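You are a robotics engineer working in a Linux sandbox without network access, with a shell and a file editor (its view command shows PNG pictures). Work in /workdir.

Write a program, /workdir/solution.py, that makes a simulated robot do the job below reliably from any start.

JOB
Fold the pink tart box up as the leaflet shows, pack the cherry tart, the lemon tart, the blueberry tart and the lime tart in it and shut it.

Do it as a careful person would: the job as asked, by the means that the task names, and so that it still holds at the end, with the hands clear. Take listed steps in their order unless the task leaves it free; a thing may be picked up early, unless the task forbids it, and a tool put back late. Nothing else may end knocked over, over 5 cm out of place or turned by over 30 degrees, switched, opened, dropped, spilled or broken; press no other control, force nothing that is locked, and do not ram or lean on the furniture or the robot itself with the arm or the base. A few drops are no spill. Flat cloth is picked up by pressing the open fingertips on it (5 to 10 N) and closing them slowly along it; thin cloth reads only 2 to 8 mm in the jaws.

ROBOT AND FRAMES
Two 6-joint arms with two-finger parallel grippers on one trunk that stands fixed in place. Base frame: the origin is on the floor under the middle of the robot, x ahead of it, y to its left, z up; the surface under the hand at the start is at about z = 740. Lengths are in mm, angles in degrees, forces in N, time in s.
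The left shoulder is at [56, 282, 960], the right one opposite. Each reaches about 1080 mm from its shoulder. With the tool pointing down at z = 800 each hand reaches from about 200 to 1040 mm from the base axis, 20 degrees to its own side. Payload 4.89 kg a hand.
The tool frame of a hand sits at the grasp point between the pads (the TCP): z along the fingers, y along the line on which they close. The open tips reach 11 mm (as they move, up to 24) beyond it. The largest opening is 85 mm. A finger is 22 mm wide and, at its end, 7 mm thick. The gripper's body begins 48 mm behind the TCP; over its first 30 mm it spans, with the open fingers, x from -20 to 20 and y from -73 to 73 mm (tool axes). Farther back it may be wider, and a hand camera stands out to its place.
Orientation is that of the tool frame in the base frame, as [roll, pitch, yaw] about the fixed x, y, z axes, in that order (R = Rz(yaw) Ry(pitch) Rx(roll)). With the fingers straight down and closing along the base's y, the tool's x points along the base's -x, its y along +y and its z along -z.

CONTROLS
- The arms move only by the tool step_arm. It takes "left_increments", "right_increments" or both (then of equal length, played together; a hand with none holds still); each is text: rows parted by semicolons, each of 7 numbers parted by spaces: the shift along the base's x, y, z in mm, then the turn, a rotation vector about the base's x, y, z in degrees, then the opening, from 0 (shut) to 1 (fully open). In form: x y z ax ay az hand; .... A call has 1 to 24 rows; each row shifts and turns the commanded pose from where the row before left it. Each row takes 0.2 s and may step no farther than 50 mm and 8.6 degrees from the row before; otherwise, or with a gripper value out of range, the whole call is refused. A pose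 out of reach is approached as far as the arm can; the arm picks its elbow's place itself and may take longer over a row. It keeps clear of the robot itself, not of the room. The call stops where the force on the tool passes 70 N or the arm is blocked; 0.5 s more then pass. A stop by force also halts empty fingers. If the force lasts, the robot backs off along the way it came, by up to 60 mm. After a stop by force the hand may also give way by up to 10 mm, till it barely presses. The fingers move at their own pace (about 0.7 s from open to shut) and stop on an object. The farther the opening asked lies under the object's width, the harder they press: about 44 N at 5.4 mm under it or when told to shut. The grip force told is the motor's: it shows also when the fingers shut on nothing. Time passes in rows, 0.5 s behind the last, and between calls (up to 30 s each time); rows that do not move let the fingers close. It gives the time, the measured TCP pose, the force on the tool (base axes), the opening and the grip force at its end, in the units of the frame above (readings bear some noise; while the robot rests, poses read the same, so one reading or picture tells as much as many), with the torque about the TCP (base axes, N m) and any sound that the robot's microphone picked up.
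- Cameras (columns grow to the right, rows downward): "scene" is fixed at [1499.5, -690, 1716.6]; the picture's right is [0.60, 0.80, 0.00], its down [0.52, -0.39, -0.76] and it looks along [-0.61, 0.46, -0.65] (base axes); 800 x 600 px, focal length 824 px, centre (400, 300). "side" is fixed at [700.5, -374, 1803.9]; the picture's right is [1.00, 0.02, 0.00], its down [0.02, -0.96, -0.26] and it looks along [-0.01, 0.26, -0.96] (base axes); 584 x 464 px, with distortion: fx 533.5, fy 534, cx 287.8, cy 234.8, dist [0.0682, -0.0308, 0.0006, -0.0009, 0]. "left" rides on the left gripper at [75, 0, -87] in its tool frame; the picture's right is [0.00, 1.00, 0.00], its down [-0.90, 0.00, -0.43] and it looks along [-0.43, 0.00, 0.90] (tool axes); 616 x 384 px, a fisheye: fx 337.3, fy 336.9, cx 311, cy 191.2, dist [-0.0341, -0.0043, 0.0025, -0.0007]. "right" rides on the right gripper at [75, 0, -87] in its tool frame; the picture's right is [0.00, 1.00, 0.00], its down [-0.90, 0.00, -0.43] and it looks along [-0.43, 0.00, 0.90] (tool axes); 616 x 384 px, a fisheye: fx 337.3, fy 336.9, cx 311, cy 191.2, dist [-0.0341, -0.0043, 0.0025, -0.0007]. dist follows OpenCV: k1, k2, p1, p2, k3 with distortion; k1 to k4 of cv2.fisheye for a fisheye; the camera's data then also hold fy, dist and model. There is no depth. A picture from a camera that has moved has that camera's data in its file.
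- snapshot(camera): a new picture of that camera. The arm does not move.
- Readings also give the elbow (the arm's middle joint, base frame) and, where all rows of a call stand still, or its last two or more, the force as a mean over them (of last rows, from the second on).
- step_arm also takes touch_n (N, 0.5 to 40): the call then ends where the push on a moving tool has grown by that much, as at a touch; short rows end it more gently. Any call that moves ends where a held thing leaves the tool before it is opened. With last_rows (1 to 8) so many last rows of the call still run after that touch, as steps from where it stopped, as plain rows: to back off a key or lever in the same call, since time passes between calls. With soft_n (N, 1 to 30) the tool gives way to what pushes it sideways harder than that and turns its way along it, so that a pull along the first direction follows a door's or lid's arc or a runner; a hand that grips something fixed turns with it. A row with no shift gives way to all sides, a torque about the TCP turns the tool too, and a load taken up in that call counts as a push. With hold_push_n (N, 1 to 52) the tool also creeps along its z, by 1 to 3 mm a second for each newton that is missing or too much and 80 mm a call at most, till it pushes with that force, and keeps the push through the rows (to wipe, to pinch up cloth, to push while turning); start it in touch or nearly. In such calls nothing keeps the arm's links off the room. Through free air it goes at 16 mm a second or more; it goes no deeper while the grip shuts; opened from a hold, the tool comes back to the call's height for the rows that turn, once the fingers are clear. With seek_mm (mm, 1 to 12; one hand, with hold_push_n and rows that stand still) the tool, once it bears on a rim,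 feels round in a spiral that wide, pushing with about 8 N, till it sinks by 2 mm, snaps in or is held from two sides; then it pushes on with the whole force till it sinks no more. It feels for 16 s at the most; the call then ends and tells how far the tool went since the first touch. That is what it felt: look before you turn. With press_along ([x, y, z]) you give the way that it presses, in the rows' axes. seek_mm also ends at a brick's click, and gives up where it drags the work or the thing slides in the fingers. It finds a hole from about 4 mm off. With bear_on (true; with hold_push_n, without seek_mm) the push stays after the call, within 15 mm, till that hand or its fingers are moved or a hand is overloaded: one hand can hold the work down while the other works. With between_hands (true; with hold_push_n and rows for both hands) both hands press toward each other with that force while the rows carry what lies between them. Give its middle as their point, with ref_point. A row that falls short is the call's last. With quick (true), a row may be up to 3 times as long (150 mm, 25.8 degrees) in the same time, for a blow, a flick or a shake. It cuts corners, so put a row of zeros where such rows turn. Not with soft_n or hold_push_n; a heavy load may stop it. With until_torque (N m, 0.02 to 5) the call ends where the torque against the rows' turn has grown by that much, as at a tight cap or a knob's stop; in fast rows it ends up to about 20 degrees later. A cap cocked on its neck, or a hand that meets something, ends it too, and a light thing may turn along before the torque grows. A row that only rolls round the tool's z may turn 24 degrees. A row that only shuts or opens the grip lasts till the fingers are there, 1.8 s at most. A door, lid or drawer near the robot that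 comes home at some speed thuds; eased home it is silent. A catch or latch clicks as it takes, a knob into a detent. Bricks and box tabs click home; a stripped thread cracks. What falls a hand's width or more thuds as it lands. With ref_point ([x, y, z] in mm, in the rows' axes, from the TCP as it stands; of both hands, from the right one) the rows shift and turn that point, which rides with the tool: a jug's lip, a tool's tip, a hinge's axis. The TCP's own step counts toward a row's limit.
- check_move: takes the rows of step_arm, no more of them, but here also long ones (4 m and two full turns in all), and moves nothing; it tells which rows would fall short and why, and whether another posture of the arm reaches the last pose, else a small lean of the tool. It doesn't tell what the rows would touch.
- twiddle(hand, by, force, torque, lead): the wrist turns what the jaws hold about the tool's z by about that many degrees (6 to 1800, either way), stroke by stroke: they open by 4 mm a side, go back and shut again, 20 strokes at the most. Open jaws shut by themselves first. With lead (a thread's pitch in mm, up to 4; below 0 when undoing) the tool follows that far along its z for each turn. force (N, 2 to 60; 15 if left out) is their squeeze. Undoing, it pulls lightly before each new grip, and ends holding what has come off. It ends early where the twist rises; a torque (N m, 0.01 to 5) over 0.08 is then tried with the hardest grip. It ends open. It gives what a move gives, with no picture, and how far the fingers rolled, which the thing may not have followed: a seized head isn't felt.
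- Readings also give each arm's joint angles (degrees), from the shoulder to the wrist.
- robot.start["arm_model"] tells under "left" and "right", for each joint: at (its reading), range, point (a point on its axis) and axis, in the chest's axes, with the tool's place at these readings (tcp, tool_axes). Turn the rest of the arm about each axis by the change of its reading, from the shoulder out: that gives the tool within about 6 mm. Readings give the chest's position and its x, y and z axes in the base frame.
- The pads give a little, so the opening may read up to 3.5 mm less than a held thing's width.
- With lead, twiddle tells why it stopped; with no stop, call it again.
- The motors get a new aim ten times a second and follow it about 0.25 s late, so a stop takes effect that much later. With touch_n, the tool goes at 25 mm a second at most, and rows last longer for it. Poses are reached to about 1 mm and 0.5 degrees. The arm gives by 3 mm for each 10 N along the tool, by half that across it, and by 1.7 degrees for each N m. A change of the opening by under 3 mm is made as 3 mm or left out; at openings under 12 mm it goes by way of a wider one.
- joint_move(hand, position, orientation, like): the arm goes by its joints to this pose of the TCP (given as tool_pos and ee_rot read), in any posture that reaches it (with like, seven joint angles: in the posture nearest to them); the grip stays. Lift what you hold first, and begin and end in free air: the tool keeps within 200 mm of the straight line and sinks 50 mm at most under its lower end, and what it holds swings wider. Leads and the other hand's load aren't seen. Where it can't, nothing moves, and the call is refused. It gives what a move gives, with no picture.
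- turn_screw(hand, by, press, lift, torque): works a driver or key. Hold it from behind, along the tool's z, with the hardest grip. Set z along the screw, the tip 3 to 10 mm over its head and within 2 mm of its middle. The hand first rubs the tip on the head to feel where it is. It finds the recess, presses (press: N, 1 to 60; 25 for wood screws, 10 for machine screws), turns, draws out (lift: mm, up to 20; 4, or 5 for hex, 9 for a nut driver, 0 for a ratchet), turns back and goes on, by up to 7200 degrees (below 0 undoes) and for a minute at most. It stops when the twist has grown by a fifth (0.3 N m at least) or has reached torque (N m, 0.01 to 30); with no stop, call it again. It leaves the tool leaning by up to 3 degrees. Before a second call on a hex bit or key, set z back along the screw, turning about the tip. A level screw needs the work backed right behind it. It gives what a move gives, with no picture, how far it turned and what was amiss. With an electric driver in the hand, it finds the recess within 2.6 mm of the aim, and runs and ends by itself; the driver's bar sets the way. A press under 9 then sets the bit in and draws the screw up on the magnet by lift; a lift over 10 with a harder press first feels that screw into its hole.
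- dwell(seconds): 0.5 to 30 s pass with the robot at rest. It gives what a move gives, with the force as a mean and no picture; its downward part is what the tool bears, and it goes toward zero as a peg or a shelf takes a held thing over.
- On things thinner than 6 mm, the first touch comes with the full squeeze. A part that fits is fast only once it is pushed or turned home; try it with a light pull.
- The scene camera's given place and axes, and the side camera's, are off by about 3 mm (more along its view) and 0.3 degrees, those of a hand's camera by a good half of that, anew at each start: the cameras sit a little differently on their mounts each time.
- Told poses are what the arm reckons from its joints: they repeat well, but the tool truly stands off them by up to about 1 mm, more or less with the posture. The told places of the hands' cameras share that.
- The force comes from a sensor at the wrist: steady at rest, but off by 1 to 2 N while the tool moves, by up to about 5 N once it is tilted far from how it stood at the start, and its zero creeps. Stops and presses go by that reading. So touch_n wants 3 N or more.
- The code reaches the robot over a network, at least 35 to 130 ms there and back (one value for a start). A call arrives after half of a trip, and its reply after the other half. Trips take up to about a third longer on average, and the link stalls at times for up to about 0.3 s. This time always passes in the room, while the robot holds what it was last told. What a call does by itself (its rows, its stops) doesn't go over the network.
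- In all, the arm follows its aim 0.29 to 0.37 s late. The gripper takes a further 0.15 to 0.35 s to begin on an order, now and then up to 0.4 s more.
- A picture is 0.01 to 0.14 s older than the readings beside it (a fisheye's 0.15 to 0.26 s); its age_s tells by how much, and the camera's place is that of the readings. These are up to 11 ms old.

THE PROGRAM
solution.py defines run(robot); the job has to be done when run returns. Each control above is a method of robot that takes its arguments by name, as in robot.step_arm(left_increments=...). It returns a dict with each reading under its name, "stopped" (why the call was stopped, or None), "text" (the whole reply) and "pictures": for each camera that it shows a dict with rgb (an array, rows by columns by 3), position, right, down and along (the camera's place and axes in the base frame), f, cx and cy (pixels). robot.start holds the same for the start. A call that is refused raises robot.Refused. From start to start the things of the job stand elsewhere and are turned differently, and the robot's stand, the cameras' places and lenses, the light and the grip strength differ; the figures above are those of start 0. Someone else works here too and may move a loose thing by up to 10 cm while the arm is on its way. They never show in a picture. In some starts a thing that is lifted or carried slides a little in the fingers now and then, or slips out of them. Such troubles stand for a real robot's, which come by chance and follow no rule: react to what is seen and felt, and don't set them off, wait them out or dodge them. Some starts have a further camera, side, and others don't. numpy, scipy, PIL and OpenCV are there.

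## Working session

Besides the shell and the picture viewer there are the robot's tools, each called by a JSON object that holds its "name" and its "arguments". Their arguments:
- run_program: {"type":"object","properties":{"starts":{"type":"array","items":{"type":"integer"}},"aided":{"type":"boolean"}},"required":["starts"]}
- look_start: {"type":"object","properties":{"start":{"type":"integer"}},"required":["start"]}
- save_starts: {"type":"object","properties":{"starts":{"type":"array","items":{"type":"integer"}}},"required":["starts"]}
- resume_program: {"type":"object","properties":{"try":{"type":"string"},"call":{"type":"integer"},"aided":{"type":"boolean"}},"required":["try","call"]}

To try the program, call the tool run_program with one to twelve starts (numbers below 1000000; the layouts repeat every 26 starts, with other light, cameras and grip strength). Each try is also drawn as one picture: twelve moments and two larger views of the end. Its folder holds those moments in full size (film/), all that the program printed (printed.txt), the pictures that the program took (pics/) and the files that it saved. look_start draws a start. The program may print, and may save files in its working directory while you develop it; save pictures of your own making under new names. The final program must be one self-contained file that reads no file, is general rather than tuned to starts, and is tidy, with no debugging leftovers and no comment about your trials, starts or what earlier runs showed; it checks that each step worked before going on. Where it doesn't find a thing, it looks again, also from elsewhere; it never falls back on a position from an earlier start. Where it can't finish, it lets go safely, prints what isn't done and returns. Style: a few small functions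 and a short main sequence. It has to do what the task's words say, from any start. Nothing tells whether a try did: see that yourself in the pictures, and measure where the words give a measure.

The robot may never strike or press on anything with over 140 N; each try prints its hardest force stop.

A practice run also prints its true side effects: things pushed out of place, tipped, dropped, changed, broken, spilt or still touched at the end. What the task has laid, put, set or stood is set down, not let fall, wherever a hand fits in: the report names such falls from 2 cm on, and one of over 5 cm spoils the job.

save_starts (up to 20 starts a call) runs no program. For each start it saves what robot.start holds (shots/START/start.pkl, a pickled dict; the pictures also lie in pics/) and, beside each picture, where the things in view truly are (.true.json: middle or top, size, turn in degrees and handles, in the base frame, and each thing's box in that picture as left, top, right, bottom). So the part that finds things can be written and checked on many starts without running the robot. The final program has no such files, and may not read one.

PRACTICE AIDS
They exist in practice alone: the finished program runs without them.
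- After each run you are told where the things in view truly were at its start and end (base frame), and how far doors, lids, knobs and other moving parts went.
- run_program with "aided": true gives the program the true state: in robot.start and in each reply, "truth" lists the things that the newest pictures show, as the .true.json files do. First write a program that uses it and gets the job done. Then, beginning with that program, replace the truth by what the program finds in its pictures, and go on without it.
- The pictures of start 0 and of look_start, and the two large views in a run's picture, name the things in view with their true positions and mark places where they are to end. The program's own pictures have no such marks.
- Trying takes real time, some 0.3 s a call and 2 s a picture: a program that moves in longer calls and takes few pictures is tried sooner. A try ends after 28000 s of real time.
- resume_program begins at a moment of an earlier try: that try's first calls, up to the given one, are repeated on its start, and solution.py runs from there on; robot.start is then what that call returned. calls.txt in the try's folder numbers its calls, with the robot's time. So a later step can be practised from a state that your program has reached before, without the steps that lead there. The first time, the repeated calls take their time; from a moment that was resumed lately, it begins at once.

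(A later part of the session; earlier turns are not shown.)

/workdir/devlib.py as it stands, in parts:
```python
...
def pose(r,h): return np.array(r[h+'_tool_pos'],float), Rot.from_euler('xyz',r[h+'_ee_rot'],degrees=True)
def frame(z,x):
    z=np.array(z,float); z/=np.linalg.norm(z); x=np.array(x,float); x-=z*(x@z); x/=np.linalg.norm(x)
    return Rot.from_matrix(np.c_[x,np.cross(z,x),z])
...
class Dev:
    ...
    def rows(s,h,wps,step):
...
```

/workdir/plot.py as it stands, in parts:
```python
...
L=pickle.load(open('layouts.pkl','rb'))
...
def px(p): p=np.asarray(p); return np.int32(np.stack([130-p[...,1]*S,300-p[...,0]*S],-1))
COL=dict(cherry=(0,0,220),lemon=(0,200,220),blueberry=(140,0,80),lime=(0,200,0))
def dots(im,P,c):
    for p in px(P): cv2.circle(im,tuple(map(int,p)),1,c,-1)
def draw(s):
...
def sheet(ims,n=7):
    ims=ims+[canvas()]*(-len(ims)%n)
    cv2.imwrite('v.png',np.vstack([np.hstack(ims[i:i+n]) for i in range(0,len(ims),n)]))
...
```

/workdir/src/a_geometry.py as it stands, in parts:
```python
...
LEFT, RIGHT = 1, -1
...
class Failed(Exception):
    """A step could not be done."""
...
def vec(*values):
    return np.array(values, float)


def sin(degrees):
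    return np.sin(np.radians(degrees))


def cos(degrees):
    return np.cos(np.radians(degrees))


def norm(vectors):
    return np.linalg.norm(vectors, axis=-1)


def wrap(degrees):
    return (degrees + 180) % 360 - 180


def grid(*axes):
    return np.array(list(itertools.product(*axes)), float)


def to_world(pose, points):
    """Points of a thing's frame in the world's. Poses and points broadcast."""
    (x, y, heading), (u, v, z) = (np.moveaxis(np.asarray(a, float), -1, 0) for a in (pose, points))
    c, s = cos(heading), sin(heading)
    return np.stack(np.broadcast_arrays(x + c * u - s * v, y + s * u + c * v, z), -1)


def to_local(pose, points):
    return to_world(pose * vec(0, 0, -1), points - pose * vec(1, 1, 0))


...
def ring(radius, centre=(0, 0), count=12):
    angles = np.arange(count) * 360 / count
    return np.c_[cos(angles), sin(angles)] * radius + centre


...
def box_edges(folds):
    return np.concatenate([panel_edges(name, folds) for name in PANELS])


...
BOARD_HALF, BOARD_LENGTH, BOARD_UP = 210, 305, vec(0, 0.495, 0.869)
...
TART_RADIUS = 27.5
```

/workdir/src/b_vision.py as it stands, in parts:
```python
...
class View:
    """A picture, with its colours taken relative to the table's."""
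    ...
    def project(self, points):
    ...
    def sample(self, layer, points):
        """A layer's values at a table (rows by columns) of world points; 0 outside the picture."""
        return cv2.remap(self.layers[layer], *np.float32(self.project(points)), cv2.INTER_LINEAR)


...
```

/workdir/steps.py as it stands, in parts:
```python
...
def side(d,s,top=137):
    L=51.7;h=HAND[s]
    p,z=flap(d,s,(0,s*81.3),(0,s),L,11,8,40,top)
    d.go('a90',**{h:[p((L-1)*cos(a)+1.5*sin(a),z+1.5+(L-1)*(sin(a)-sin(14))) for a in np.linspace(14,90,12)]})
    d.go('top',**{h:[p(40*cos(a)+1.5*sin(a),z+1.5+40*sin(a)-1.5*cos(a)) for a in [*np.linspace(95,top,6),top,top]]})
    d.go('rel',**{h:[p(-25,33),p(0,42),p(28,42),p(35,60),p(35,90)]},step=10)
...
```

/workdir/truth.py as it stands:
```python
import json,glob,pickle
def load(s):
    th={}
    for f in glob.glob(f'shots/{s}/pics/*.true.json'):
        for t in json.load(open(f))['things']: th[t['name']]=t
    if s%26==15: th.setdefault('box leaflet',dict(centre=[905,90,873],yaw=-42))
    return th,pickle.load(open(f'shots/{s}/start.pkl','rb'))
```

View /workdir/v.png

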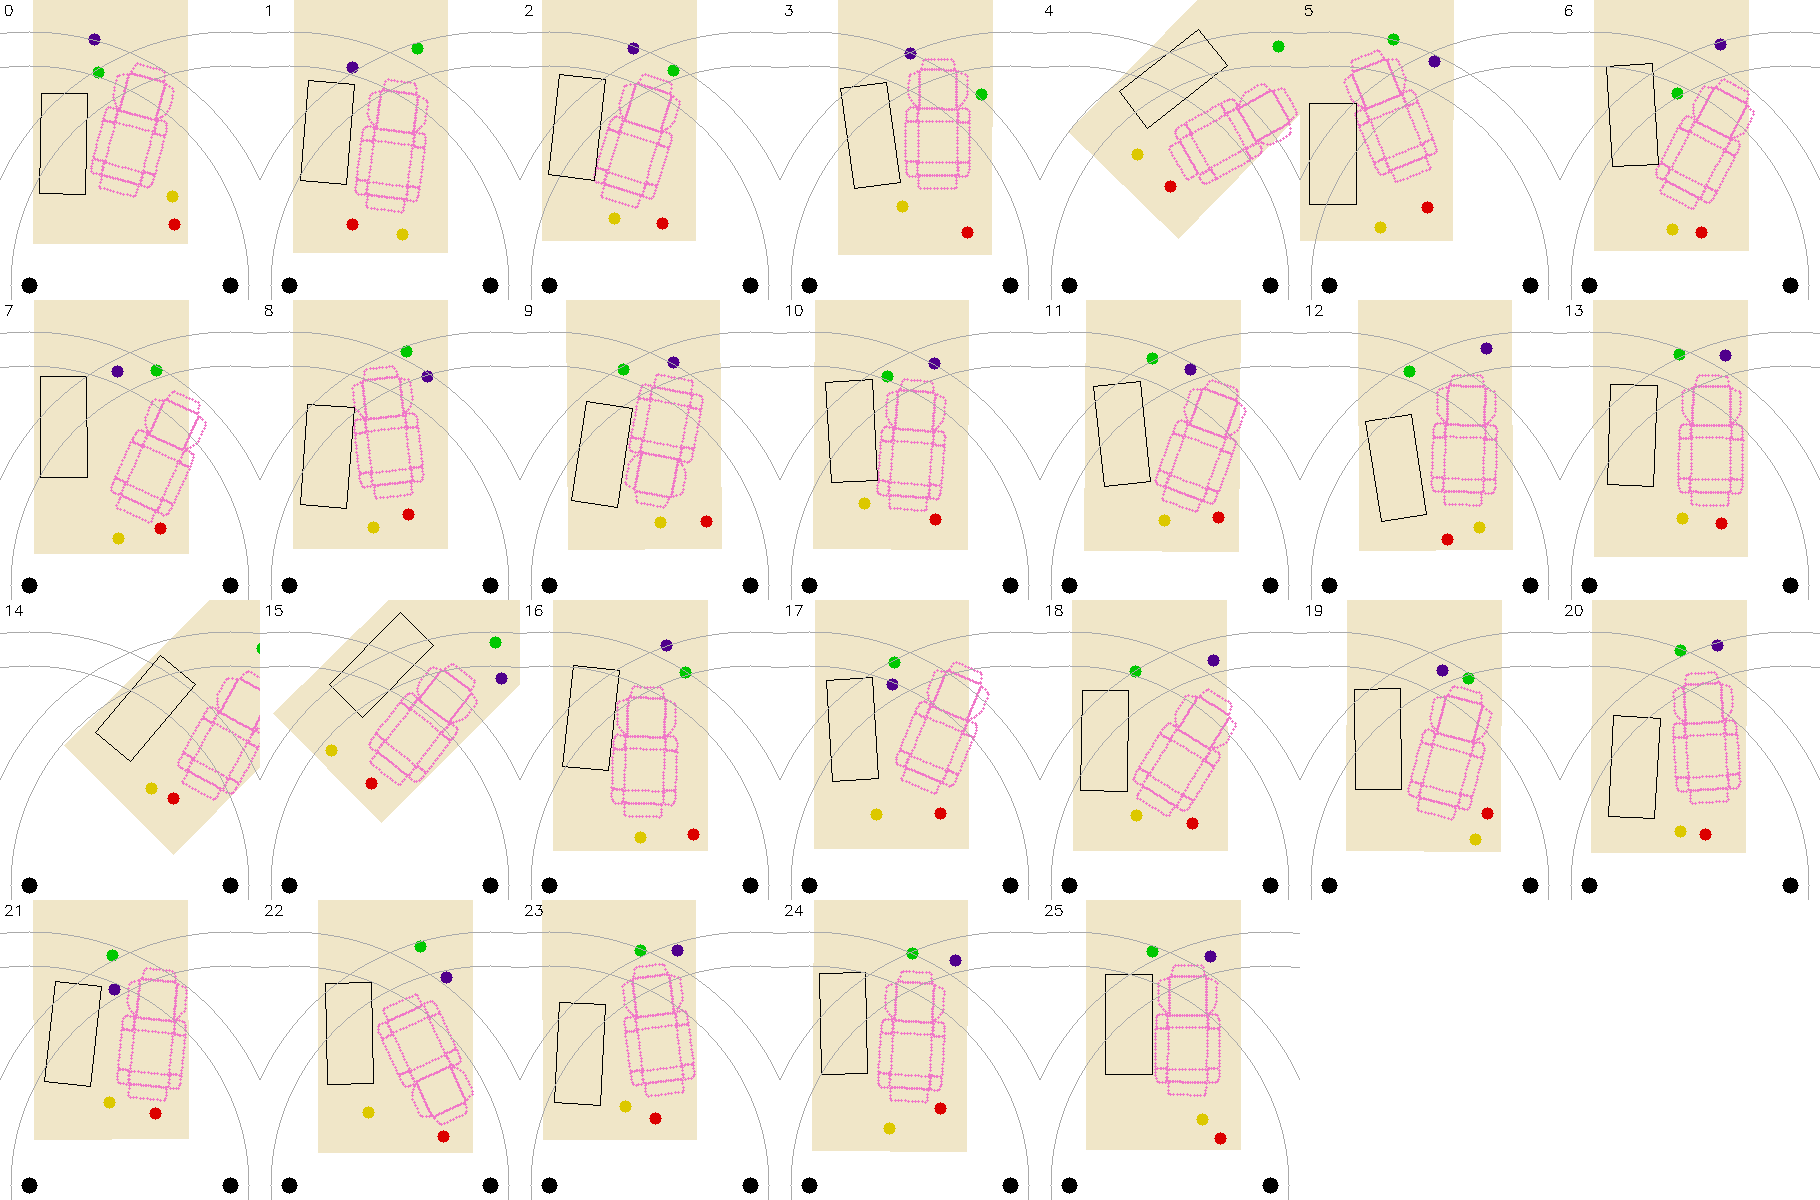

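```bash
cd /workdir
cat > src/c_arms.py <<'E'


# ---------------------------------------------------------------- the arms' reach

DOWN = Rotation.from_euler("y", 180, degrees=True)
FINGERTIP = vec(0, 0, 24)


def aim(u, v, z, yaw=0, lean=(0, 0), opening=0):
    """A hand's pose: the place of the shut fingertips, the way its top leans in degrees, and its
    yaw, which is 0 with the camera toward -u."""
    return vec(u, v, z, *lean, yaw, opening)


def placed(frame, aims):
    """Aims of a thing's frame in the world's."""
    aims, spin = np.asarray(aims), frame * vec(0, 0, 1)
    tips = to_world(frame, aims[..., :3])
    return np.concatenate([tips, to_world(spin, aims[..., 3:6]) + spin, aims[..., 6:] + 0 * tips[..., :1]], -1)


def orientation(aims):
    lean = Rotation.from_rotvec(np.cross([0, 0, 1], aims[..., 3:6]), degrees=True)
    return lean * Rotation.from_rotvec(aims[..., 3:6] * vec(0, 0, 1), degrees=True) * DOWN


def shoulder(side):
    return vec(60, 420 * side, 220)


def bearing(vectors):
    return np.degrees(np.arctan2(vectors[..., 1], vectors[..., 0]))


def arm_shape(side, aims):
    """For each aim: balls that cover the arm (centres, radii), and the mm of reach to spare."""
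    turn, tips, up = orientation(aims), aims[:, :3], vec(0, 0, 1)
    wrist = tips + turn.apply([0, 0, -266])
    span = (wrist - shoulder(side))[:, :2]
    swing = bearing(span) + side * np.degrees(np.arcsin(134 / norm(span).clip(135)))
    ahead = np.c_[cos(swing), sin(swing), 0 * swing]
    out = side * np.cross(up, ahead)
    link = side * np.cross(turn.apply(up), out)
    link /= norm(link)[:, None]
    cuff = wrist - 100 * link + 127 * out
    stretch = norm(cuff - shoulder(side))
    rise = np.arcsin((cuff - shoulder(side))[:, 2] / stretch) + np.arccos(((stretch ** 2 + 425 ** 2 - 392 ** 2) / (850 * stretch)).clip(-1, 1))
    elbow = shoulder(side) + 425 * (np.cos(rise)[:, None] * ahead + np.sin(rise)[:, None] * up)
    limbs = [(shoulder(side) - 138 * out, elbow - 138 * out, 55), (elbow, cuff, 40), (cuff + 20 * out, wrist - 100 * link, 40),
             (wrist, tips + turn.apply([0, 0, -120]), 42), (tips, tips + turn.apply([88, 0, -119]), 15),
             (tips + turn.apply([0, -50, -94]), tips + turn.apply([0, 50, -94]), 23)]
    centres = np.concatenate([np.linspace(a, b, 6, axis=1) for a, b, _ in limbs], 1)
    spare = np.min([816 - stretch, stretch - 170, 5 * (175 - abs(aims[:, 5] - swing))], 0)
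    return centres, np.repeat([radius for *_, radius in limbs], 6), spare


def board_distance(leaflet, points):
    local = to_local(leaflet, points)
    nearest = local.clip(-BOARD_HALF, BOARD_HALF) * vec(1, 0, 0) + (local @ BOARD_UP).clip(0, BOARD_LENGTH)[..., None] * BOARD_UP
    return norm(local - nearest)


def arm_room(side, aims, leaflet):
    """For each aim, the mm to spare before the arm runs out of reach or meets the leaflet."""
    centres, radii, spare = arm_shape(side, aims)
    return np.minimum(spare, (board_distance(leaflet, centres) - radii).min(1))


def arms_apart(left_aims, right_aims):
    (left, radii, _), (right, _, _) = arm_shape(LEFT, left_aims), arm_shape(RIGHT, right_aims)
    return (norm(left[:, :, None] - right[:, None]) - radii - radii[:, None]).min((1, 2))
E
cat > tp.py <<'E'
import pickle,time
from plot import *
exec(open('src/c_arms.py').read())
PAIRS={
'lside':(aim(0,151,0,-90),aim(0,-40,-10,90,(0,-10))),
'lear':(aim(125,110,26,-90,(0,5)),aim(25,-45,0,90,(0,-15))),
'lfear':(aim(-125,110,26,-90,(0,5)),aim(25,-45,0,90,(0,-15))),
'ratch':(aim(35,0,0,-90,(0,10)),aim(-211,0,0,0)),
'under':(aim(35,0,0,-90,(0,10)),aim(-183,0,8,90,(-30,0))),
'nudge':(aim(60,-125,40,-90,(0,25)),aim(-68,0,62,90,(-8,0))),
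'lwing':(aim(232,139,0,-90),aim(220,-40,-10,90,(0,-10))),
'rwing':(aim(220,45,-10,-90,(0,10)),aim(232,-54,3,90)),
'rear':(aim(220,45,-10,-90,(0,10)),aim(90,-40,26,90,(0,-5))),
'flap':(aim(190,20,-10,-90,(0,10)),aim(363,-10,0,180)),
'flap2':(aim(190,20,-10,-90,(0,10)),aim(305,-10,35,180)),
'raise0':(aim(-20,25,3,-90,(0,10)),aim(223,-76,17,0,(25,0))),
'raise':(aim(-20,25,3,-90,(0,10)),aim(71,-76,137,0,(-65,0))),
'stop':(aim(-100,0,35,0,(-30,10)),aim(343,0,20)),
'tuck':(aim(-80,0,60,0,(-8,0)),aim(48,0,68,90,(0,-10))),
}
if __name__=='__main__':
  for b in [vec(525,-132,-5),vec(490,-140,-5),vec(490,-240,-5),vec(490,-240,10),vec(490,-100,-5)]:
    print(b)
    for n,(l,r) in PAIRS.items():
        l,r=placed(b,[l]),placed(b,[r])
        print('  %-7s'%n,'reach %4.0f %4.0f'%(arm_shape(1,l)[2][0],arm_shape(-1,r)[2][0]),'room %4.0f'%arm_room(1,l,L[13][2])[0],'apart %4.0f'%arms_apart(l,r)[0])
  for s in range(26): print(s,L[s][0].round(),to_local(L[s][0],L[s][1])[:2].round(),wrap(L[s][1][2]-L[s][0][2]).round(),to_local(L[s][0],L[s][2])[:2].round(),(L[s][2][2]-L[s][0][2]).round())
E
python3 tp.py
```

```text
[ 525. -132.   -5.]
  lside   reach  304  213 room   52 apart  128
  lear    reach  185  224 room   85 apart  136
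  lfear   reach  258  224 room   86 apart  150
  ratch   reach  211  109 room  137 apart  104
  under   reach  211   61 room  137 apart  128
  nudge   reach  150  191 room  150 apart    1
  lwing   reach   95  227 room   76 apart  117
  rwing   reach   84  203 room   84 apart   37
  rear    reach   84  310 room   84 apart   73
  flap    reach   97   38 room   97 apart   43
  flap2   reach   97   43 room   97 apart   31
  raise0  reach  270  100 room  114 apart  171
  raise   reach  270  133 room  114 apart   17
  stop    reach  268   77 room  158 apart  107
  tuck    reach  277  288 room  203 apart   19
[ 490. -140.   -5.]
  lside   reach  321  177 room   59 apart  128
  lear    reach  209  187 room   92 apart  136
  lfear   reach  242  187 room  106 apart  150
  ratch   reach  230   80 room  144 apart  107
  under   reach  230   37 room  144 apart  128
  nudge   reach  167  158 room  167 apart    4
  lwing   reach  120  264 room   83 apart  117
  rwing   reach  108  239 room  108 apart   37
  rear    reach  108  274 room  108 apart   73
  flap    reach  119   37 room  119 apart   42
  flap2   reach  119   42 room  119 apart   30
  raise0  reach  288  136 room  122 apart  171
  raise   reach  288   99 room  122 apart   17
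  stop    reach  260  113 room  182 apart  108
  tuck    reach  289  253 room  217 apart   19
[ 490. -240.   -5.]
  lside   reach  252  143 room  145 apart  128
  lear    reach  143  162 room  143 apart  136
  lfear   reach  320  162 room  175 apart  150
  ratch   reach  151    1 room  151 apart  117
  under   reach  151  -61 room  151 apart  128
  nudge   reach   86   99 room   86 apart   12
  lwing   reach   61  283 room   61 apart  117
  rwing   reach   43  263 room   43 apart   37
  rear    reach   43  244 room   43 apart   73
  flap    reach   52    2 room   52 apart   32
  flap2   reach   52    4 room   52 apart   18
  raise0  reach  207  152 room  207 apart  171
  raise   reach  207   43 room  207 apart   17
  stop    reach  291  138 room  251 apart   44
  tuck    reach  199  218 room  199 apart    3
[ 490. -240.   10.]
  lside   reach  276  167 room  148 apart  128
  lear    reach  191  194 room  150 apart  136
  lfear   reach  307  194 room  211 apart  139
  ratch   reach  166  -34 room  166 apart  134
  under   reach  166 -132 room  166 apart   26
  nudge   reach   96   87 room   96 apart   35
  lwing   reach  129  253 room  118 apart  117
  rwing   reach  101  239 room  101 apart   37
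  rear    reach  101  266 room  101 apart   73
  flap    reach  100  -40 room  100 apart   21
  flap2   reach  100  -41 room  100 apart    5
  raise0  reach  212  123 room  212 apart  133
  raise   reach  212   46 room  212 apart   17
  stop    reach  238  120 room  238 apart    2
  tuck    reach  171  234 room  171 apart   -8
[ 490. -100.   -5.]
  lside   reach  294  195 room   26 apart  128
  lear    reach  233  203 room   59 apart  136
  lfear   reach  210  203 room   90 apart  150
  ratch   reach  259  114 room  110 apart  103
  under   reach  259   76 room  110 apart  128
  nudge   reach  198  186 room  165 apart    1
  lwing   reach  142  252 room   50 apart  117
  rwing   reach  131  226 room   79 apart   37
  rear    reach  131  291 room   79 apart   73
  flap    reach  144   51 room   98 apart   47
  flap2   reach  144   57 room   98 apart   34
  raise0  reach  318  126 room   87 apart  171
  raise   reach  318  126 room   87 apart   17
  stop    reach  223   99 room  162 apart  132
  tuck    reach  323  271 room  184 apart   26
0 [ 234. -240.    0.] [402. 244.] -15.0 [415. 420.] -1.0
1 [ 199. -239.   -0.] [369. 238.] -7.0 [490. 404.] -5.0
2 [ 246. -191.   -0.] [346. 263.] -17.0 [461. 400.] -7.0
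3 [ 190. -341.   -0.] [467. 226.] -0.0 [507. 412.] 8.0
4 [255. -36. -44.] [407. 165.] -17.0 [449. 387.] -8.0
5 [248. -94.  -0.] [450. 237.] 22.0 [359. 403.] 0.0
6 [ 206. -244.    0.] [380. 210.] -27.0 [571. 388.] 3.0
7 [ 195. -242.    0.] [336. 148.] -24.0 [526. 421.] 0.0
8 [ 216. -240.    0.] [409. 244.] 6.0 [378. 404.] -4.0
9 [ 215. -299.    0.] [522. 229.] 169.0 [379. 402.] -9.0
10 [ 212. -238.   -0.] [358. 234.] -4.0 [495. 387.] 3.0
11 [ 201. -285.   -0.] [372. 181.] -20.0 [499. 391.] 7.0
12 [ 209. -345.    0.] [382. 200.] -2.0 [357. 390.] 9.0
13 [ 183. -241.    0.] [406. 154.] -1.0 [501. 384.] -2.0
14 [ 190. -181.  -45.] [446. 166.] 16.0 [357. 415.] 5.0
15 [322.  35. -45.] [344. 158.] 7.0 [464. 370.] 0.0
16 [ 205. -240.    0.] [337. 263.] -2.0 [542. 389.] -6.0
17 [ 214. -242.   -0.] [437. 132.] -23.0 [502. 387.] 4.0
18 [ 208. -238.    0.] [345. 209.] -32.0 [454. 412.] -1.0
19 [ 204. -292.   -0.] [338. 224.] -14.0 [464. 413.] 1.0
20 [ 196. -230.   -0.] [403. 162.] 4.0 [350. 367.] -3.0
21 [ 256. -244.    0.] [360. 152.] -6.0 [426. 382.] -6.0
22 [ 197. -342.    0.] [453. 220.] -155.0 [500. 414.] 1.0
23 [ 253. -195.    0.] [381. 154.] 7.0 [354. 389.] -3.0
24 [ 204. -235.   -0.] [401. 231.] -3.0 [531. 417.] 2.0
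25 [ 210. -293.    0.] [422. 220.] -0.0 [521. 367.] -0.0
```

```bash
cd /workdir && cat > tt.py <<'E'
import time,pickle,sys
exec(open('src/a_geometry.py').read()+open('src/b_vision.py').read())
from truth import load
L=pickle.load(open('layouts.pkl','rb'))
D={};rows=[]
for s in range(26):
    th,st=load(s); row=[]
    for c in('scene','left','right','side'):
        if c not in st['pictures']: continue
        v=View(st['pictures'][c]); im=st['pictures'][c]['rgb']
        for n,p in L[s][3].items():
            x,y=v.project(p+vec(0,0,15))
            ok=25<x<im.shape[1]-25 and 25<y<im.shape[0]-25
            if c=='scene' or (c=='right' and n in('cherry','lemon')): row.append(cv2.resize(cv2.getRectSubPix(im,(56,56),(float(x),float(y))),(70,70)))
            if not ok: continue
            P=lambda r,z:np.c_[ring(r),np.full(12,z)]+p
            fill=v.sample('colour',np.array([P(5,18),P(10,18),P(15,18)])).mean((0,1))
            D.setdefault((n,c=='scene'),[]).append(fill)
            D.setdefault(('crust',c=='scene'),[]).append(np.median(v.sample('colour',np.array([P(24,19)])),(0,1)))
    rows.append(np.vstack(row))
for k,v in sorted(D.items()): v=np.array(v); print(k,len(v),*[np.percentile(v,q,axis=0).round(2) for q in(0,10,50,90,100)])
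cv2.imwrite('v.png',np.hstack(rows)[...,::-1])
E
python3 tt.py; grep -h "ear90\|eartop\|a90\| top " runs/0{11,32,33,37}_start13/log.txt | cut -c1-150 | head -30
```

```text
('blueberry', False) 59 [0.07 0.05 0.01] [0.12 0.1  0.04] [0.67 0.58 0.61] [0.77 0.72 0.81] [0.88 0.85 1.  ]
('blueberry', True) 26 [0.61 0.51 0.49] [0.62 0.53 0.57] [0.67 0.59 0.64] [0.74 0.66 0.74] [0.8  0.72 0.83]
('cherry', False) 30 [0.66 0.41 0.27] [0.75 0.49 0.37] [0.83 0.6  0.56] [0.9  0.78 0.84] [0.95 0.88 1.16]
('cherry', True) 26 [0.12 0.08 0.07] [0.66 0.44 0.31] [0.77 0.54 0.41] [0.85 0.62 0.51] [0.9  0.72 0.57]
('crust', False) 181 [0.06 0.03 0.01] [0.15 0.12 0.04] [0.86 0.74 0.57] [0.97 0.92 0.72] [1.1  1.07 1.23]
('crust', True) 104 [0.12 0.08 0.07] [0.75 0.58 0.46] [0.92 0.83 0.62] [1.   0.98 0.8 ] [1.09 1.08 1.05]
('lemon', False) 32 [0.42 0.37 0.09] [1.   0.94 0.36] [1.03 1.02 0.66] [1.09 1.07 0.85] [1.11 1.11 0.95]
('lemon', True) 26 [0.82 0.75 0.11] [0.93 0.86 0.43] [0.99 0.95 0.58] [1.05 1.03 0.75] [1.12 1.08 0.89]
('lime', False) 60 [0.04 0.01 0.  ] [0.15 0.11 0.04] [0.76 1.03 0.5 ] [0.88 1.14 0.82] [1.   1.33 1.03]
('lime', True) 26 [0.58 0.8  0.28] [0.72 0.98 0.47] [0.78 1.04 0.57] [0.89 1.13 0.86] [0.93 1.17 0.91]
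15 a90 r[0.3 -94.6 39.6] w0/11 F[0 -4 2] | 1 2 1 -90 0 rs=88
16 top r[0.1 -65.0 29.8] w0/11 F[-1 -5 3] | 1 2 1 -90 0 rs=134
29 a90 l[-0.2 95.9 40.2] w0/11 F[0 4 1] | 0 -2 1 -90 0 ls=86 rs=69
30 top l[0.2 65.4 31.2] w0/11 F[0 3 4] | 0 -2 1 -90 0 ls=132 rs=69
33 ear90 l[92.0 53.0 38.1] w0/17 F[1 0 -0] | 0 -2 1 -90 0 lbe=100 ls=81 rs=69
34 eartop l[58.1 58.5 35.6] w0/18 F[1 0 0] | 0 -2 1 -90 0 lbe=144 ls=65 rs=69
37 ear90 l[-92.0 53.3 37.1] w0/17 F[-2 1 0] | 0 -2 1 -90 0 lbe=74 lfe=102 ls=82 rs=69
38 eartop l[-57.1 58.7 35.5] w0/16 F[-1 -0 2] | 0 -2 1 -90 0 lbe=74 lfe=145 ls=64 rs=69
46 ear90 r[91.7 -53.3 38.6] w0/15 F[2 -1 1] | 0 0 1 -90 0 lbe=74 lfe=74 ls=62 rbe=102 rs=83
47 eartop r[57.6 -59.1 36.5] w0/15 F[2 -0 1] | 0 0 1 -90 0 lbe=74 lfe=74 ls=62 rbe=144 rs=66
50 ear90 r[-92.8 -52.9 37.8] w0/15 F[-2 -2 2] | 0 0 1 -90 0 lbe=74 lfe=74 ls=62 rbe=74 rfe=98 rs=82
51 eartop r[-58.3 -58.9 36.2] w0/15 F[-1 -0 1] | 0 0 1 -90 0 lbe=74 lfe=74 ls=62 rbe=74 rfe=142 rs=66
62 a90 r[-99.9 -14.8 88.5] w0/15 F[-0 -1 1] | 1 1 1 -90 0 lfe=74 ls=62 rfe=73 rs=64
155 a90 r[312.2 -8.9 34.8] w0/11 F[3 -0 1] | 0 0 2 -95 0 lbe=76 llw=93 lf=91 rbe=76 rlw=93
156 top r[276.6 -8.5 7.0] w0/11 F[-2 -2 20] | 0 0 2 -95 0 lbe=76 llw=93 lf=172 rbe=76 rlw=93
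164 ear90 r[90.3 -43.1 27.6] w0/17 F[0 -1 1] | 0 0 2 -95 0 lbe=76 ls=89 rbe=103 rs=89
165 eartop r[46.2 -68.8 29.3] w0/11 F[13 19 2] | -1 -7 3 -94 1 bw=-4 lbe=76 l=3 rbe=172 rs=89
172 ear90 l[92.0 43.8 27.4] w0/17 F[0 -0 -0] | 0 0 2 -94 0 lbe=99 ls=89 rbe=91 rs=89
173 eartop l[47.1 68.6 29.1] w0/12 F[15 -21 0] | -1 7 3 -95 1 bw=-6 lbe=172 ls=89 l=4 rbe=91
156 a90 r[307.7 -10.3 34.6] w0/11 F[3 -2 -1] | 0 0 2 -95 0 lbe=76 lf=99 rbe=76
163 ear90 r[91.1 -43.8 28.0] w0/17 F[1 -1 1] | 0 0 2 -95 0 lbe=76 lf=50 rbe=102
164 eartop r[47.4 -63.0 27.6] w0/11 F[7 10 1] | 0 -1 2 -95 0 lbe=76 lf=50 rbe=172
171 ear90 l[91.6 43.3 27.4] w0/11 F[0 -0 0] | 0 0 2 -95 0 lbe=99 lf=50 rbe=90
172 eartop l[47.8 63.0 28.4] w0/11 F[6 -9 0] | 0 0 2 -95 1 lbe=172 lf=50 rbe=90
```

View /workdir/v.png

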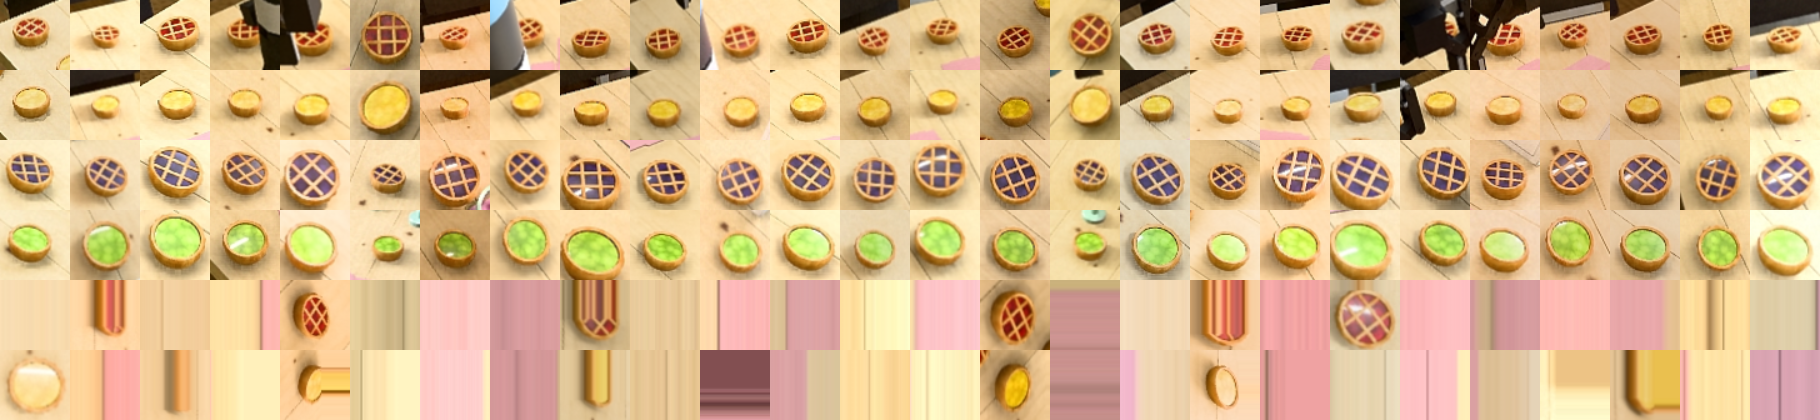

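```bash
cd /workdir && python3 - <<'E'
s=open('src/c_arms.py').read()
i=s.index('    limbs = [(shoulder')
s=s[:i]+'''    tool = lambda x, y, z: tips + turn.apply(np.stack(np.broadcast_arrays(x, y, z), -1))
    limbs = [(shoulder(side) - 138 * out, elbow - 138 * out, 55), (elbow, cuff, 40), (cuff + 20 * out, wrist - 100 * link, 40),
             (wrist, tool(0, 0, -120), 42), (tool(0, -50, -94), tool(0, 50, -94), 23), (tool(0, 0, -120), tool(75, 0, -120), 28),
             (tool(0, -aims[:, 6] / 2, -12), tool(0, aims[:, 6] / 2, -12), 14)]
    centres = np.concatenate([np.linspace(a, b, 5, axis=1) for a, b, _ in limbs], 1)
    spare = np.min([2 * (816 - stretch), stretch - 170, 5 * (175 - abs(aims[:, 5] - swing))], 0)
    return centres, np.repeat([radius for *_, radius in limbs], 5), spare


def arm_room(side, aims, leaflet, tarts=()):
    """For each aim, the mm to spare before the arm runs out of reach or meets the leaflet or a tart."""
    centres, radii, spare = arm_shape(side, aims)
    local = to_local(leaflet, centres)
    board = local.clip(-BOARD_HALF, BOARD_HALF) * vec(1, 0, 0) + (local @ BOARD_UP).clip(0, BOARD_LENGTH)[..., None] * BOARD_UP
    gaps = [norm(local - board)] + [norm(centres - tart) - TART_RADIUS - 4 for tart in tarts]
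    return np.minimum(spare, (np.min(gaps, 0) - radii).min(1))


def arms_apart(left_aims, right_aims):
    (left, radii, _), (right, _, _) = arm_shape(LEFT, left_aims), arm_shape(RIGHT, right_aims)
    return (norm(left[:, :, None] - right[:, None]) - radii - radii[:, None]).min((1, 2))


def above(side, pose, height):
    """The aim raised to a height, and drawn in if the arm is stretched far."""
    rise, inward = max(0, height - pose[2]), (shoulder(side) - pose[:3])[:2]
    return pose + aim(*inward / norm(inward) * 0.35 * rise * (norm(inward) > 850), rise)
'''
s=s.replace('''FINGERTIP = vec(0, 0, 24)
''','''FINGERTIP = vec(0, 0, 24)
LOW, HIGH = 100, 340  # heights that clear the box's walls, and the leaflet
''')
s=s.replace('''def placed(frame''','''def beside(side, u, v, z, out=0, forward=0, opening=0):
    """An aim with the camera turned to the hand's own side, so that both hands fit side by side."""
    return aim(u, v, z, -90 * side, (forward, side * out), opening)


def parked(side):
    return aim(430, 440 * side, HIGH + 20, opening=85)


def placed(frame''')
open('src/c_arms.py','w').write(s)
E
cat > src/d_plan.py <<'E'


# ---------------------------------------------------------------- planning

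MIDDLE = vec(75, 0, 0)  # of the flat blank
CRAMPED_AIMS = np.array([
    (beside(LEFT, 0, 151, 0), beside(RIGHT, 0, -151, 0)),
    (beside(LEFT, 232, 139, 0), beside(RIGHT, -125, -110, 26, 5)),
    (beside(LEFT, 35, 0, 0, 10), aim(-211, 0, 0)),
    (beside(LEFT, 35, 0, 0, 10), beside(RIGHT, -183, 0, 8, 0, -30)),
    (beside(LEFT, 60, -125, LOW, 25), aim(-211, 0, 0)),
    (beside(LEFT, 220, 45, LOW, 10), beside(RIGHT, 232, -139, 0)),
    (beside(LEFT, 190, 20, 0, 10), aim(363, -10, 0, 180)),
    (aim(-100, 0, 35, 0, (-30, 10)), aim(343, 0, 20)),
    (aim(-100, 0, 60, 0, (-8, 0)), beside(RIGHT, 48, 0, 68, 10))])


def outside(pose, points, low, high):
    """How far the points lie outside a rectangle in a thing's frame."""
    local = to_local(pose, points)[..., :2]
    return norm(local - local.clip(low, high))


def best(choices, margins, enough, cost, what):
    """The choice with the widest margins; among those that have enough, the cheapest."""
    margin = np.min(margins, 0)
    index = (np.minimum(margin, enough) - cost).argmax()
    if margin[index] < 0:
        raise Failed(f"no room {what}")
    return choices[index]


def plan_work_pose(table, leaflet):
    """Where both arms get at all of the blank."""
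    offsets = grid(range(150, 440, 15), range(90, 280, 15), range(-20, 31, 4))
    poses = to_world(table, offsets) + table * vec(0, 0, 1)
    borne = to_local(table, to_world(poses[:, None], [(-130, -90, 0), (-130, 90, 0), (280, -70, 0)]))
    poses = poses[borne[..., :2].min((1, 2)) > 0]
    margins = []
    for left, right in CRAMPED_AIMS:
        left, right = placed(poses, left), placed(poses, right)
        margins += [arm_room(LEFT, left, leaflet), arm_room(RIGHT, right, leaflet), arms_apart(left, right)]
    return best(poses, margins, 40, -np.minimum(margins, 80).mean(0), "to fold the box")


def slide(start, goal, count=12):
    """The blank's poses as it slides from start to goal, turning about its middle."""
    middles = np.linspace(*(to_world(p, MIDDLE) + p * vec(0, 0, 1) for p in (start, goal)), count)
    return to_world(middles, -MIDDLE) + middles * vec(0, 0, 1)


def plan_hauls(table, box, work):
    """The blank's stops on its way to the work pose. A half turn is made at the table's edge."""
    if abs(wrap(box[2] - work[2])) < 80:
        return [work]
    pivot = to_world(table, [to_local(table, work)[0] + MIDDLE[0], 90, table[2]])
    stops = [pivot + vec(0, 0, turn) for turn in (170, 85)]
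    return [to_world(stop, vec(0, 0, stop[2]) - MIDDLE) for stop in stops] + [work]


def spot_margins(spots, table, leaflet, sweep, tarts):
    """The room that tarts at these spots leave to the table's edges and to all that happens on it."""
    u, v, _ = to_local(table, spots).T
    return [u - 40, v - 40, 880 - norm(spots - shoulder(RIGHT) * vec(1, 1, 0)),
            outside(leaflet, spots, (-BOARD_HALF, 0), (BOARD_HALF, 200)) - 50,
            outside(sweep[:, None], spots, (-180, -125), (330, 125)).min(0) - 50,
            outside(sweep[-1], spots, (-225, -165), (375, 165)) - 35] + [norm(spots - tart) - 70 for tart in tarts]


def tart_aims(spots, yaws, tilts):
    """Open jaws round tarts. The hand tilts toward its camera, so both pads stay level."""
    x, y, _ = np.transpose(spots)
    return np.stack(np.broadcast_arrays(x, y, 2 + 9 * sin(abs(tilts)), -tilts * cos(yaws), -tilts * sin(yaws), yaws, 72), -1)


def plan_grip(side, tart, leaflet, others):
    """The yaw (against the arm's bearing) and the least tilt with which a hand gets at a tart."""
    grips = grid(range(-180, 181, 5), (0, 15, 25, 35, -45, -52, -58))
    aims = tart_aims(tart, grips[:, 0] + bearing(tart - shoulder(side)), grips[:, 1])
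    return best(grips, [arm_room(side, aims, leaflet, others) - 6], 25, abs(grips) @ (0.01, 0.2), "to grip the tart")


def gripping(side, spots, grip):
    return tart_aims(spots, grip[0] + bearing(spots - shoulder(side)), grip[1])


def plan_spot(tart, grip, table, leaflet, sweep, others):
    """A place out of the way where the right hand can set a tart down."""
    spots = to_world(table, grid(range(45, 800, 10), range(45, 560, 10), [0]))
    aims = gripping(RIGHT, spots, grip)
    margins = spot_margins(spots, table, leaflet, sweep, others)
    margins += [arm_room(RIGHT, aims, leaflet, others) - 5, arms_apart(parked(LEFT)[None], aims) - 30]
    return best(spots, margins, 15, norm(spots - tart) / 100, "to put the tart aside")
E
cat > tp.py <<'E'
import pickle,time
from plot import *
exec(open('src/c_arms.py').read()+open('src/d_plan.py').read())
_b=best
def best(c,m,e,cost,w):
    global M
    mm=np.min(m,0); i=(np.minimum(mm,e)-cost).argmax(); M='%.0f/%d'%(mm[i],np.array(m)[:,i].argmin()); return _b(c,m,e,cost,w)
ims=[]
for s in range(26):
    tb,b,l,T=L[s]; t0=time.time(); im=draw(s); T=dict(T)
    try: w=plan_work_pose(tb,l)
    except Failed as e: print(s,e,M); ims.append(im); continue
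    out=[s,w.round(),to_local(tb,w)[:2].round(),M]
    b[2]=tb[2]+wrap(b[2]-tb[2]-60)+60
    st=[b]+plan_hauls(tb,b,w); sweep=np.concatenate([slide(a,c) for a,c in zip(st,st[1:])])
    dots(im,to_world(w,box_edges({})[:,0]),(200,0,0))
    for n in sorted(T,key=lambda n:norm(T[n]-shoulder(-1))):
        o=[T[k] for k in T if k!=n]
        if np.min(spot_margins(T[n][None],tb,l,sweep,[]))>0: out.append('ok'); continue
        try: g=plan_grip(-1,T[n],l,o); out.append('| %d %d %s'%(*g,M))
        except Failed: out.append('| LEFT'+M); g=vec(165,-52)
        try: T[n]=plan_spot(T[n],g,tb,l,sweep,o); out.append(M); cv2.circle(im,tuple(map(int,px(T[n]))),7,COL[n],2)
        except Failed: out.append('NOSPOT'+M)
    print(*out,'%.0fs'%(time.time()-t0)); ims.append(im)
sheet(ims)
E
python3 tp.py
```

```text
0 [504. -90. -16.] [270. 150.] 50/0 | 0 0 48/0 15/0 | 0 0 151/0 15/6 | -155 -45 33/0 15/7 | LEFT-164/0 1/8 2s
1 [499. -90. -16.] [300. 150.] 48/0 | 0 0 129/0 15/0 | 0 0 65/0 16/5 | 0 35 43/0 18/3 | -165 -58 15/0 11/9 2s
2 [427. -26. -20.] [180. 165.] 52/26 | 0 0 134/0 18/5 | 0 0 32/0 16/6 | 0 15 75/0 18/9 | LEFT-29/0 7/9 2s
3 [ 506. -192.  -16.] [315. 150.] 21/0 | 115 15 29/0 15/0 | 0 0 58/0 18/5 | 0 0 230/0 15/9 | -160 -45 29/0 18/9 2s
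4 [489. -97. -32.] [210. 120.] 46/3 | 0 0 141/0 15/0 ok ok | 0 25 61/0 16/9 1s
5 [428.  -5.  -4.] [180.  90.] 52/26 | 0 0 131/0 19/3 ok | 0 35 79/0 19/9 | LEFT-172/0 6/9 2s
6 [475. -93. -16.] [270. 150.] 43/0 | 0 0 59/0 15/0 | 20 0 27/0 20/9 | 0 15 49/0 17/9 | -155 -45 35/0 15/8 2s
7 [540. -92. -16.] [345. 150.] 49/0 | 0 0 81/0 15/0 ok | 0 15 81/0 16/2 | 0 25 34/0 16/5 1s
8 [485. -89. -16.] [270. 150.] 40/0 | 0 0 77/0 15/0 | 10 0 25/0 20/9 | 0 0 25/0 11/7 | 0 35 36/0 2/5 2s
9 [ 499. -148.  -16.] [285. 150.] 40/0 | 0 0 28/0 15/0 | 0 0 31/0 16/6 | 0 25 88/0 20/7 | -155 -45 35/0 2/8 2s
10 [ 557. -120.   -8.] [345. 120.] 33/0 | 0 0 123/0 19/5 ok | 0 25 94/0 18/7 | 15 25 24/0 15/5 2s
11 [ 546. -167.   -8.] [345. 120.] 28/0 | 0 0 62/0 15/5 | 0 0 122/0 16/5 | 0 15 53/0 18/4 | -170 -52 30/0 19/3 2s
12 [ 524. -194.  -12.] [315. 150.] 16/0 | 0 0 22/0 17/5 ok | 0 25 44/0 20/3 | 0 35 64/0 15/0 1s
13 [ 513. -120.   -8.] [330. 120.] 40/26 | 0 0 90/0 15/0 | 0 0 85/0 15/5 | 0 25 59/0 17/3 | -170 -52 27/0 17/9 2s
14 [ 434. -149.  -41.] [150. 195.] 12/0 | 0 0 34/0 15/5 | 0 0 96/0 19/9 ok | 0 25 63/0 15/1 2s
15 [534. -29. -41.] [195. 105.] 37/14 | 0 0 163/0 21/9 ok ok | 0 25 26/0 NOSPOT-4/4 1s
16 [460. -60. -20.] [255. 180.] 47/0 | -90 15 25/0 17/4 | 0 0 142/0 15/0 | 0 15 81/0 10/4 | -165 -45 29/0 24/3 2s
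17 [379. -48. -16.] [165. 195.] 34/4 | 0 0 127/0 15/3 | -20 0 27/0 16/9 | 0 15 31/0 17/2 | -155 -45 33/0 16/9 2s
18 [508. -87. -16.] [300. 150.] 44/0 | 0 0 121/0 15/0 | 0 0 63/0 22/5 | 0 15 39/0 16/2 | -160 -45 27/0 15/9 2s
19 [ 519. -143.  -16.] [315. 150.] 39/0 | 105 15 31/0 15/0 | 0 0 53/0 22/5 | 0 0 34/0 18/9 | 0 15 37/0 18/3 2s
20 [ 512. -126.   -4.] [315. 105.] 34/26 | 0 0 45/0 17/6 | 15 0 27/0 15/0 | -155 -45 33/0 15/0 | -180 -58 8/0 11/6 2s
21 [ 510. -108.  -12.] [255. 135.] 42/0 | 0 0 131/0 17/5 | 30 0 25/0 16/6 | 35 15 27/0 15/7 | -175 -58 21/0 15/0 2s
22 [ 512. -192.  -12.] [315. 150.] 34/10 | 115 15 26/0 15/0 ok | 0 0 67/0 15/9 | 0 35 31/0 18/9 2s
23 [493. -74.  -8.] [240. 120.] 49/26 | 0 0 82/0 18/9 | 30 0 26/0 15/0 | 0 35 63/0 15/0 | -180 -58 14/0 11/3 2s
24 [445. -56. -20.] [240. 180.] 44/0 | 0 0 143/0 17/5 | 0 0 86/0 15/0 | 0 15 50/0 15/3 | -155 -45 27/0 18/9 2s
25 [ 525. -173.   -8.] [315. 120.] 23/0 ok | 0 0 60/0 15/0 | 0 25 80/0 16/3 | LEFT-9/0 6/9 1s
```

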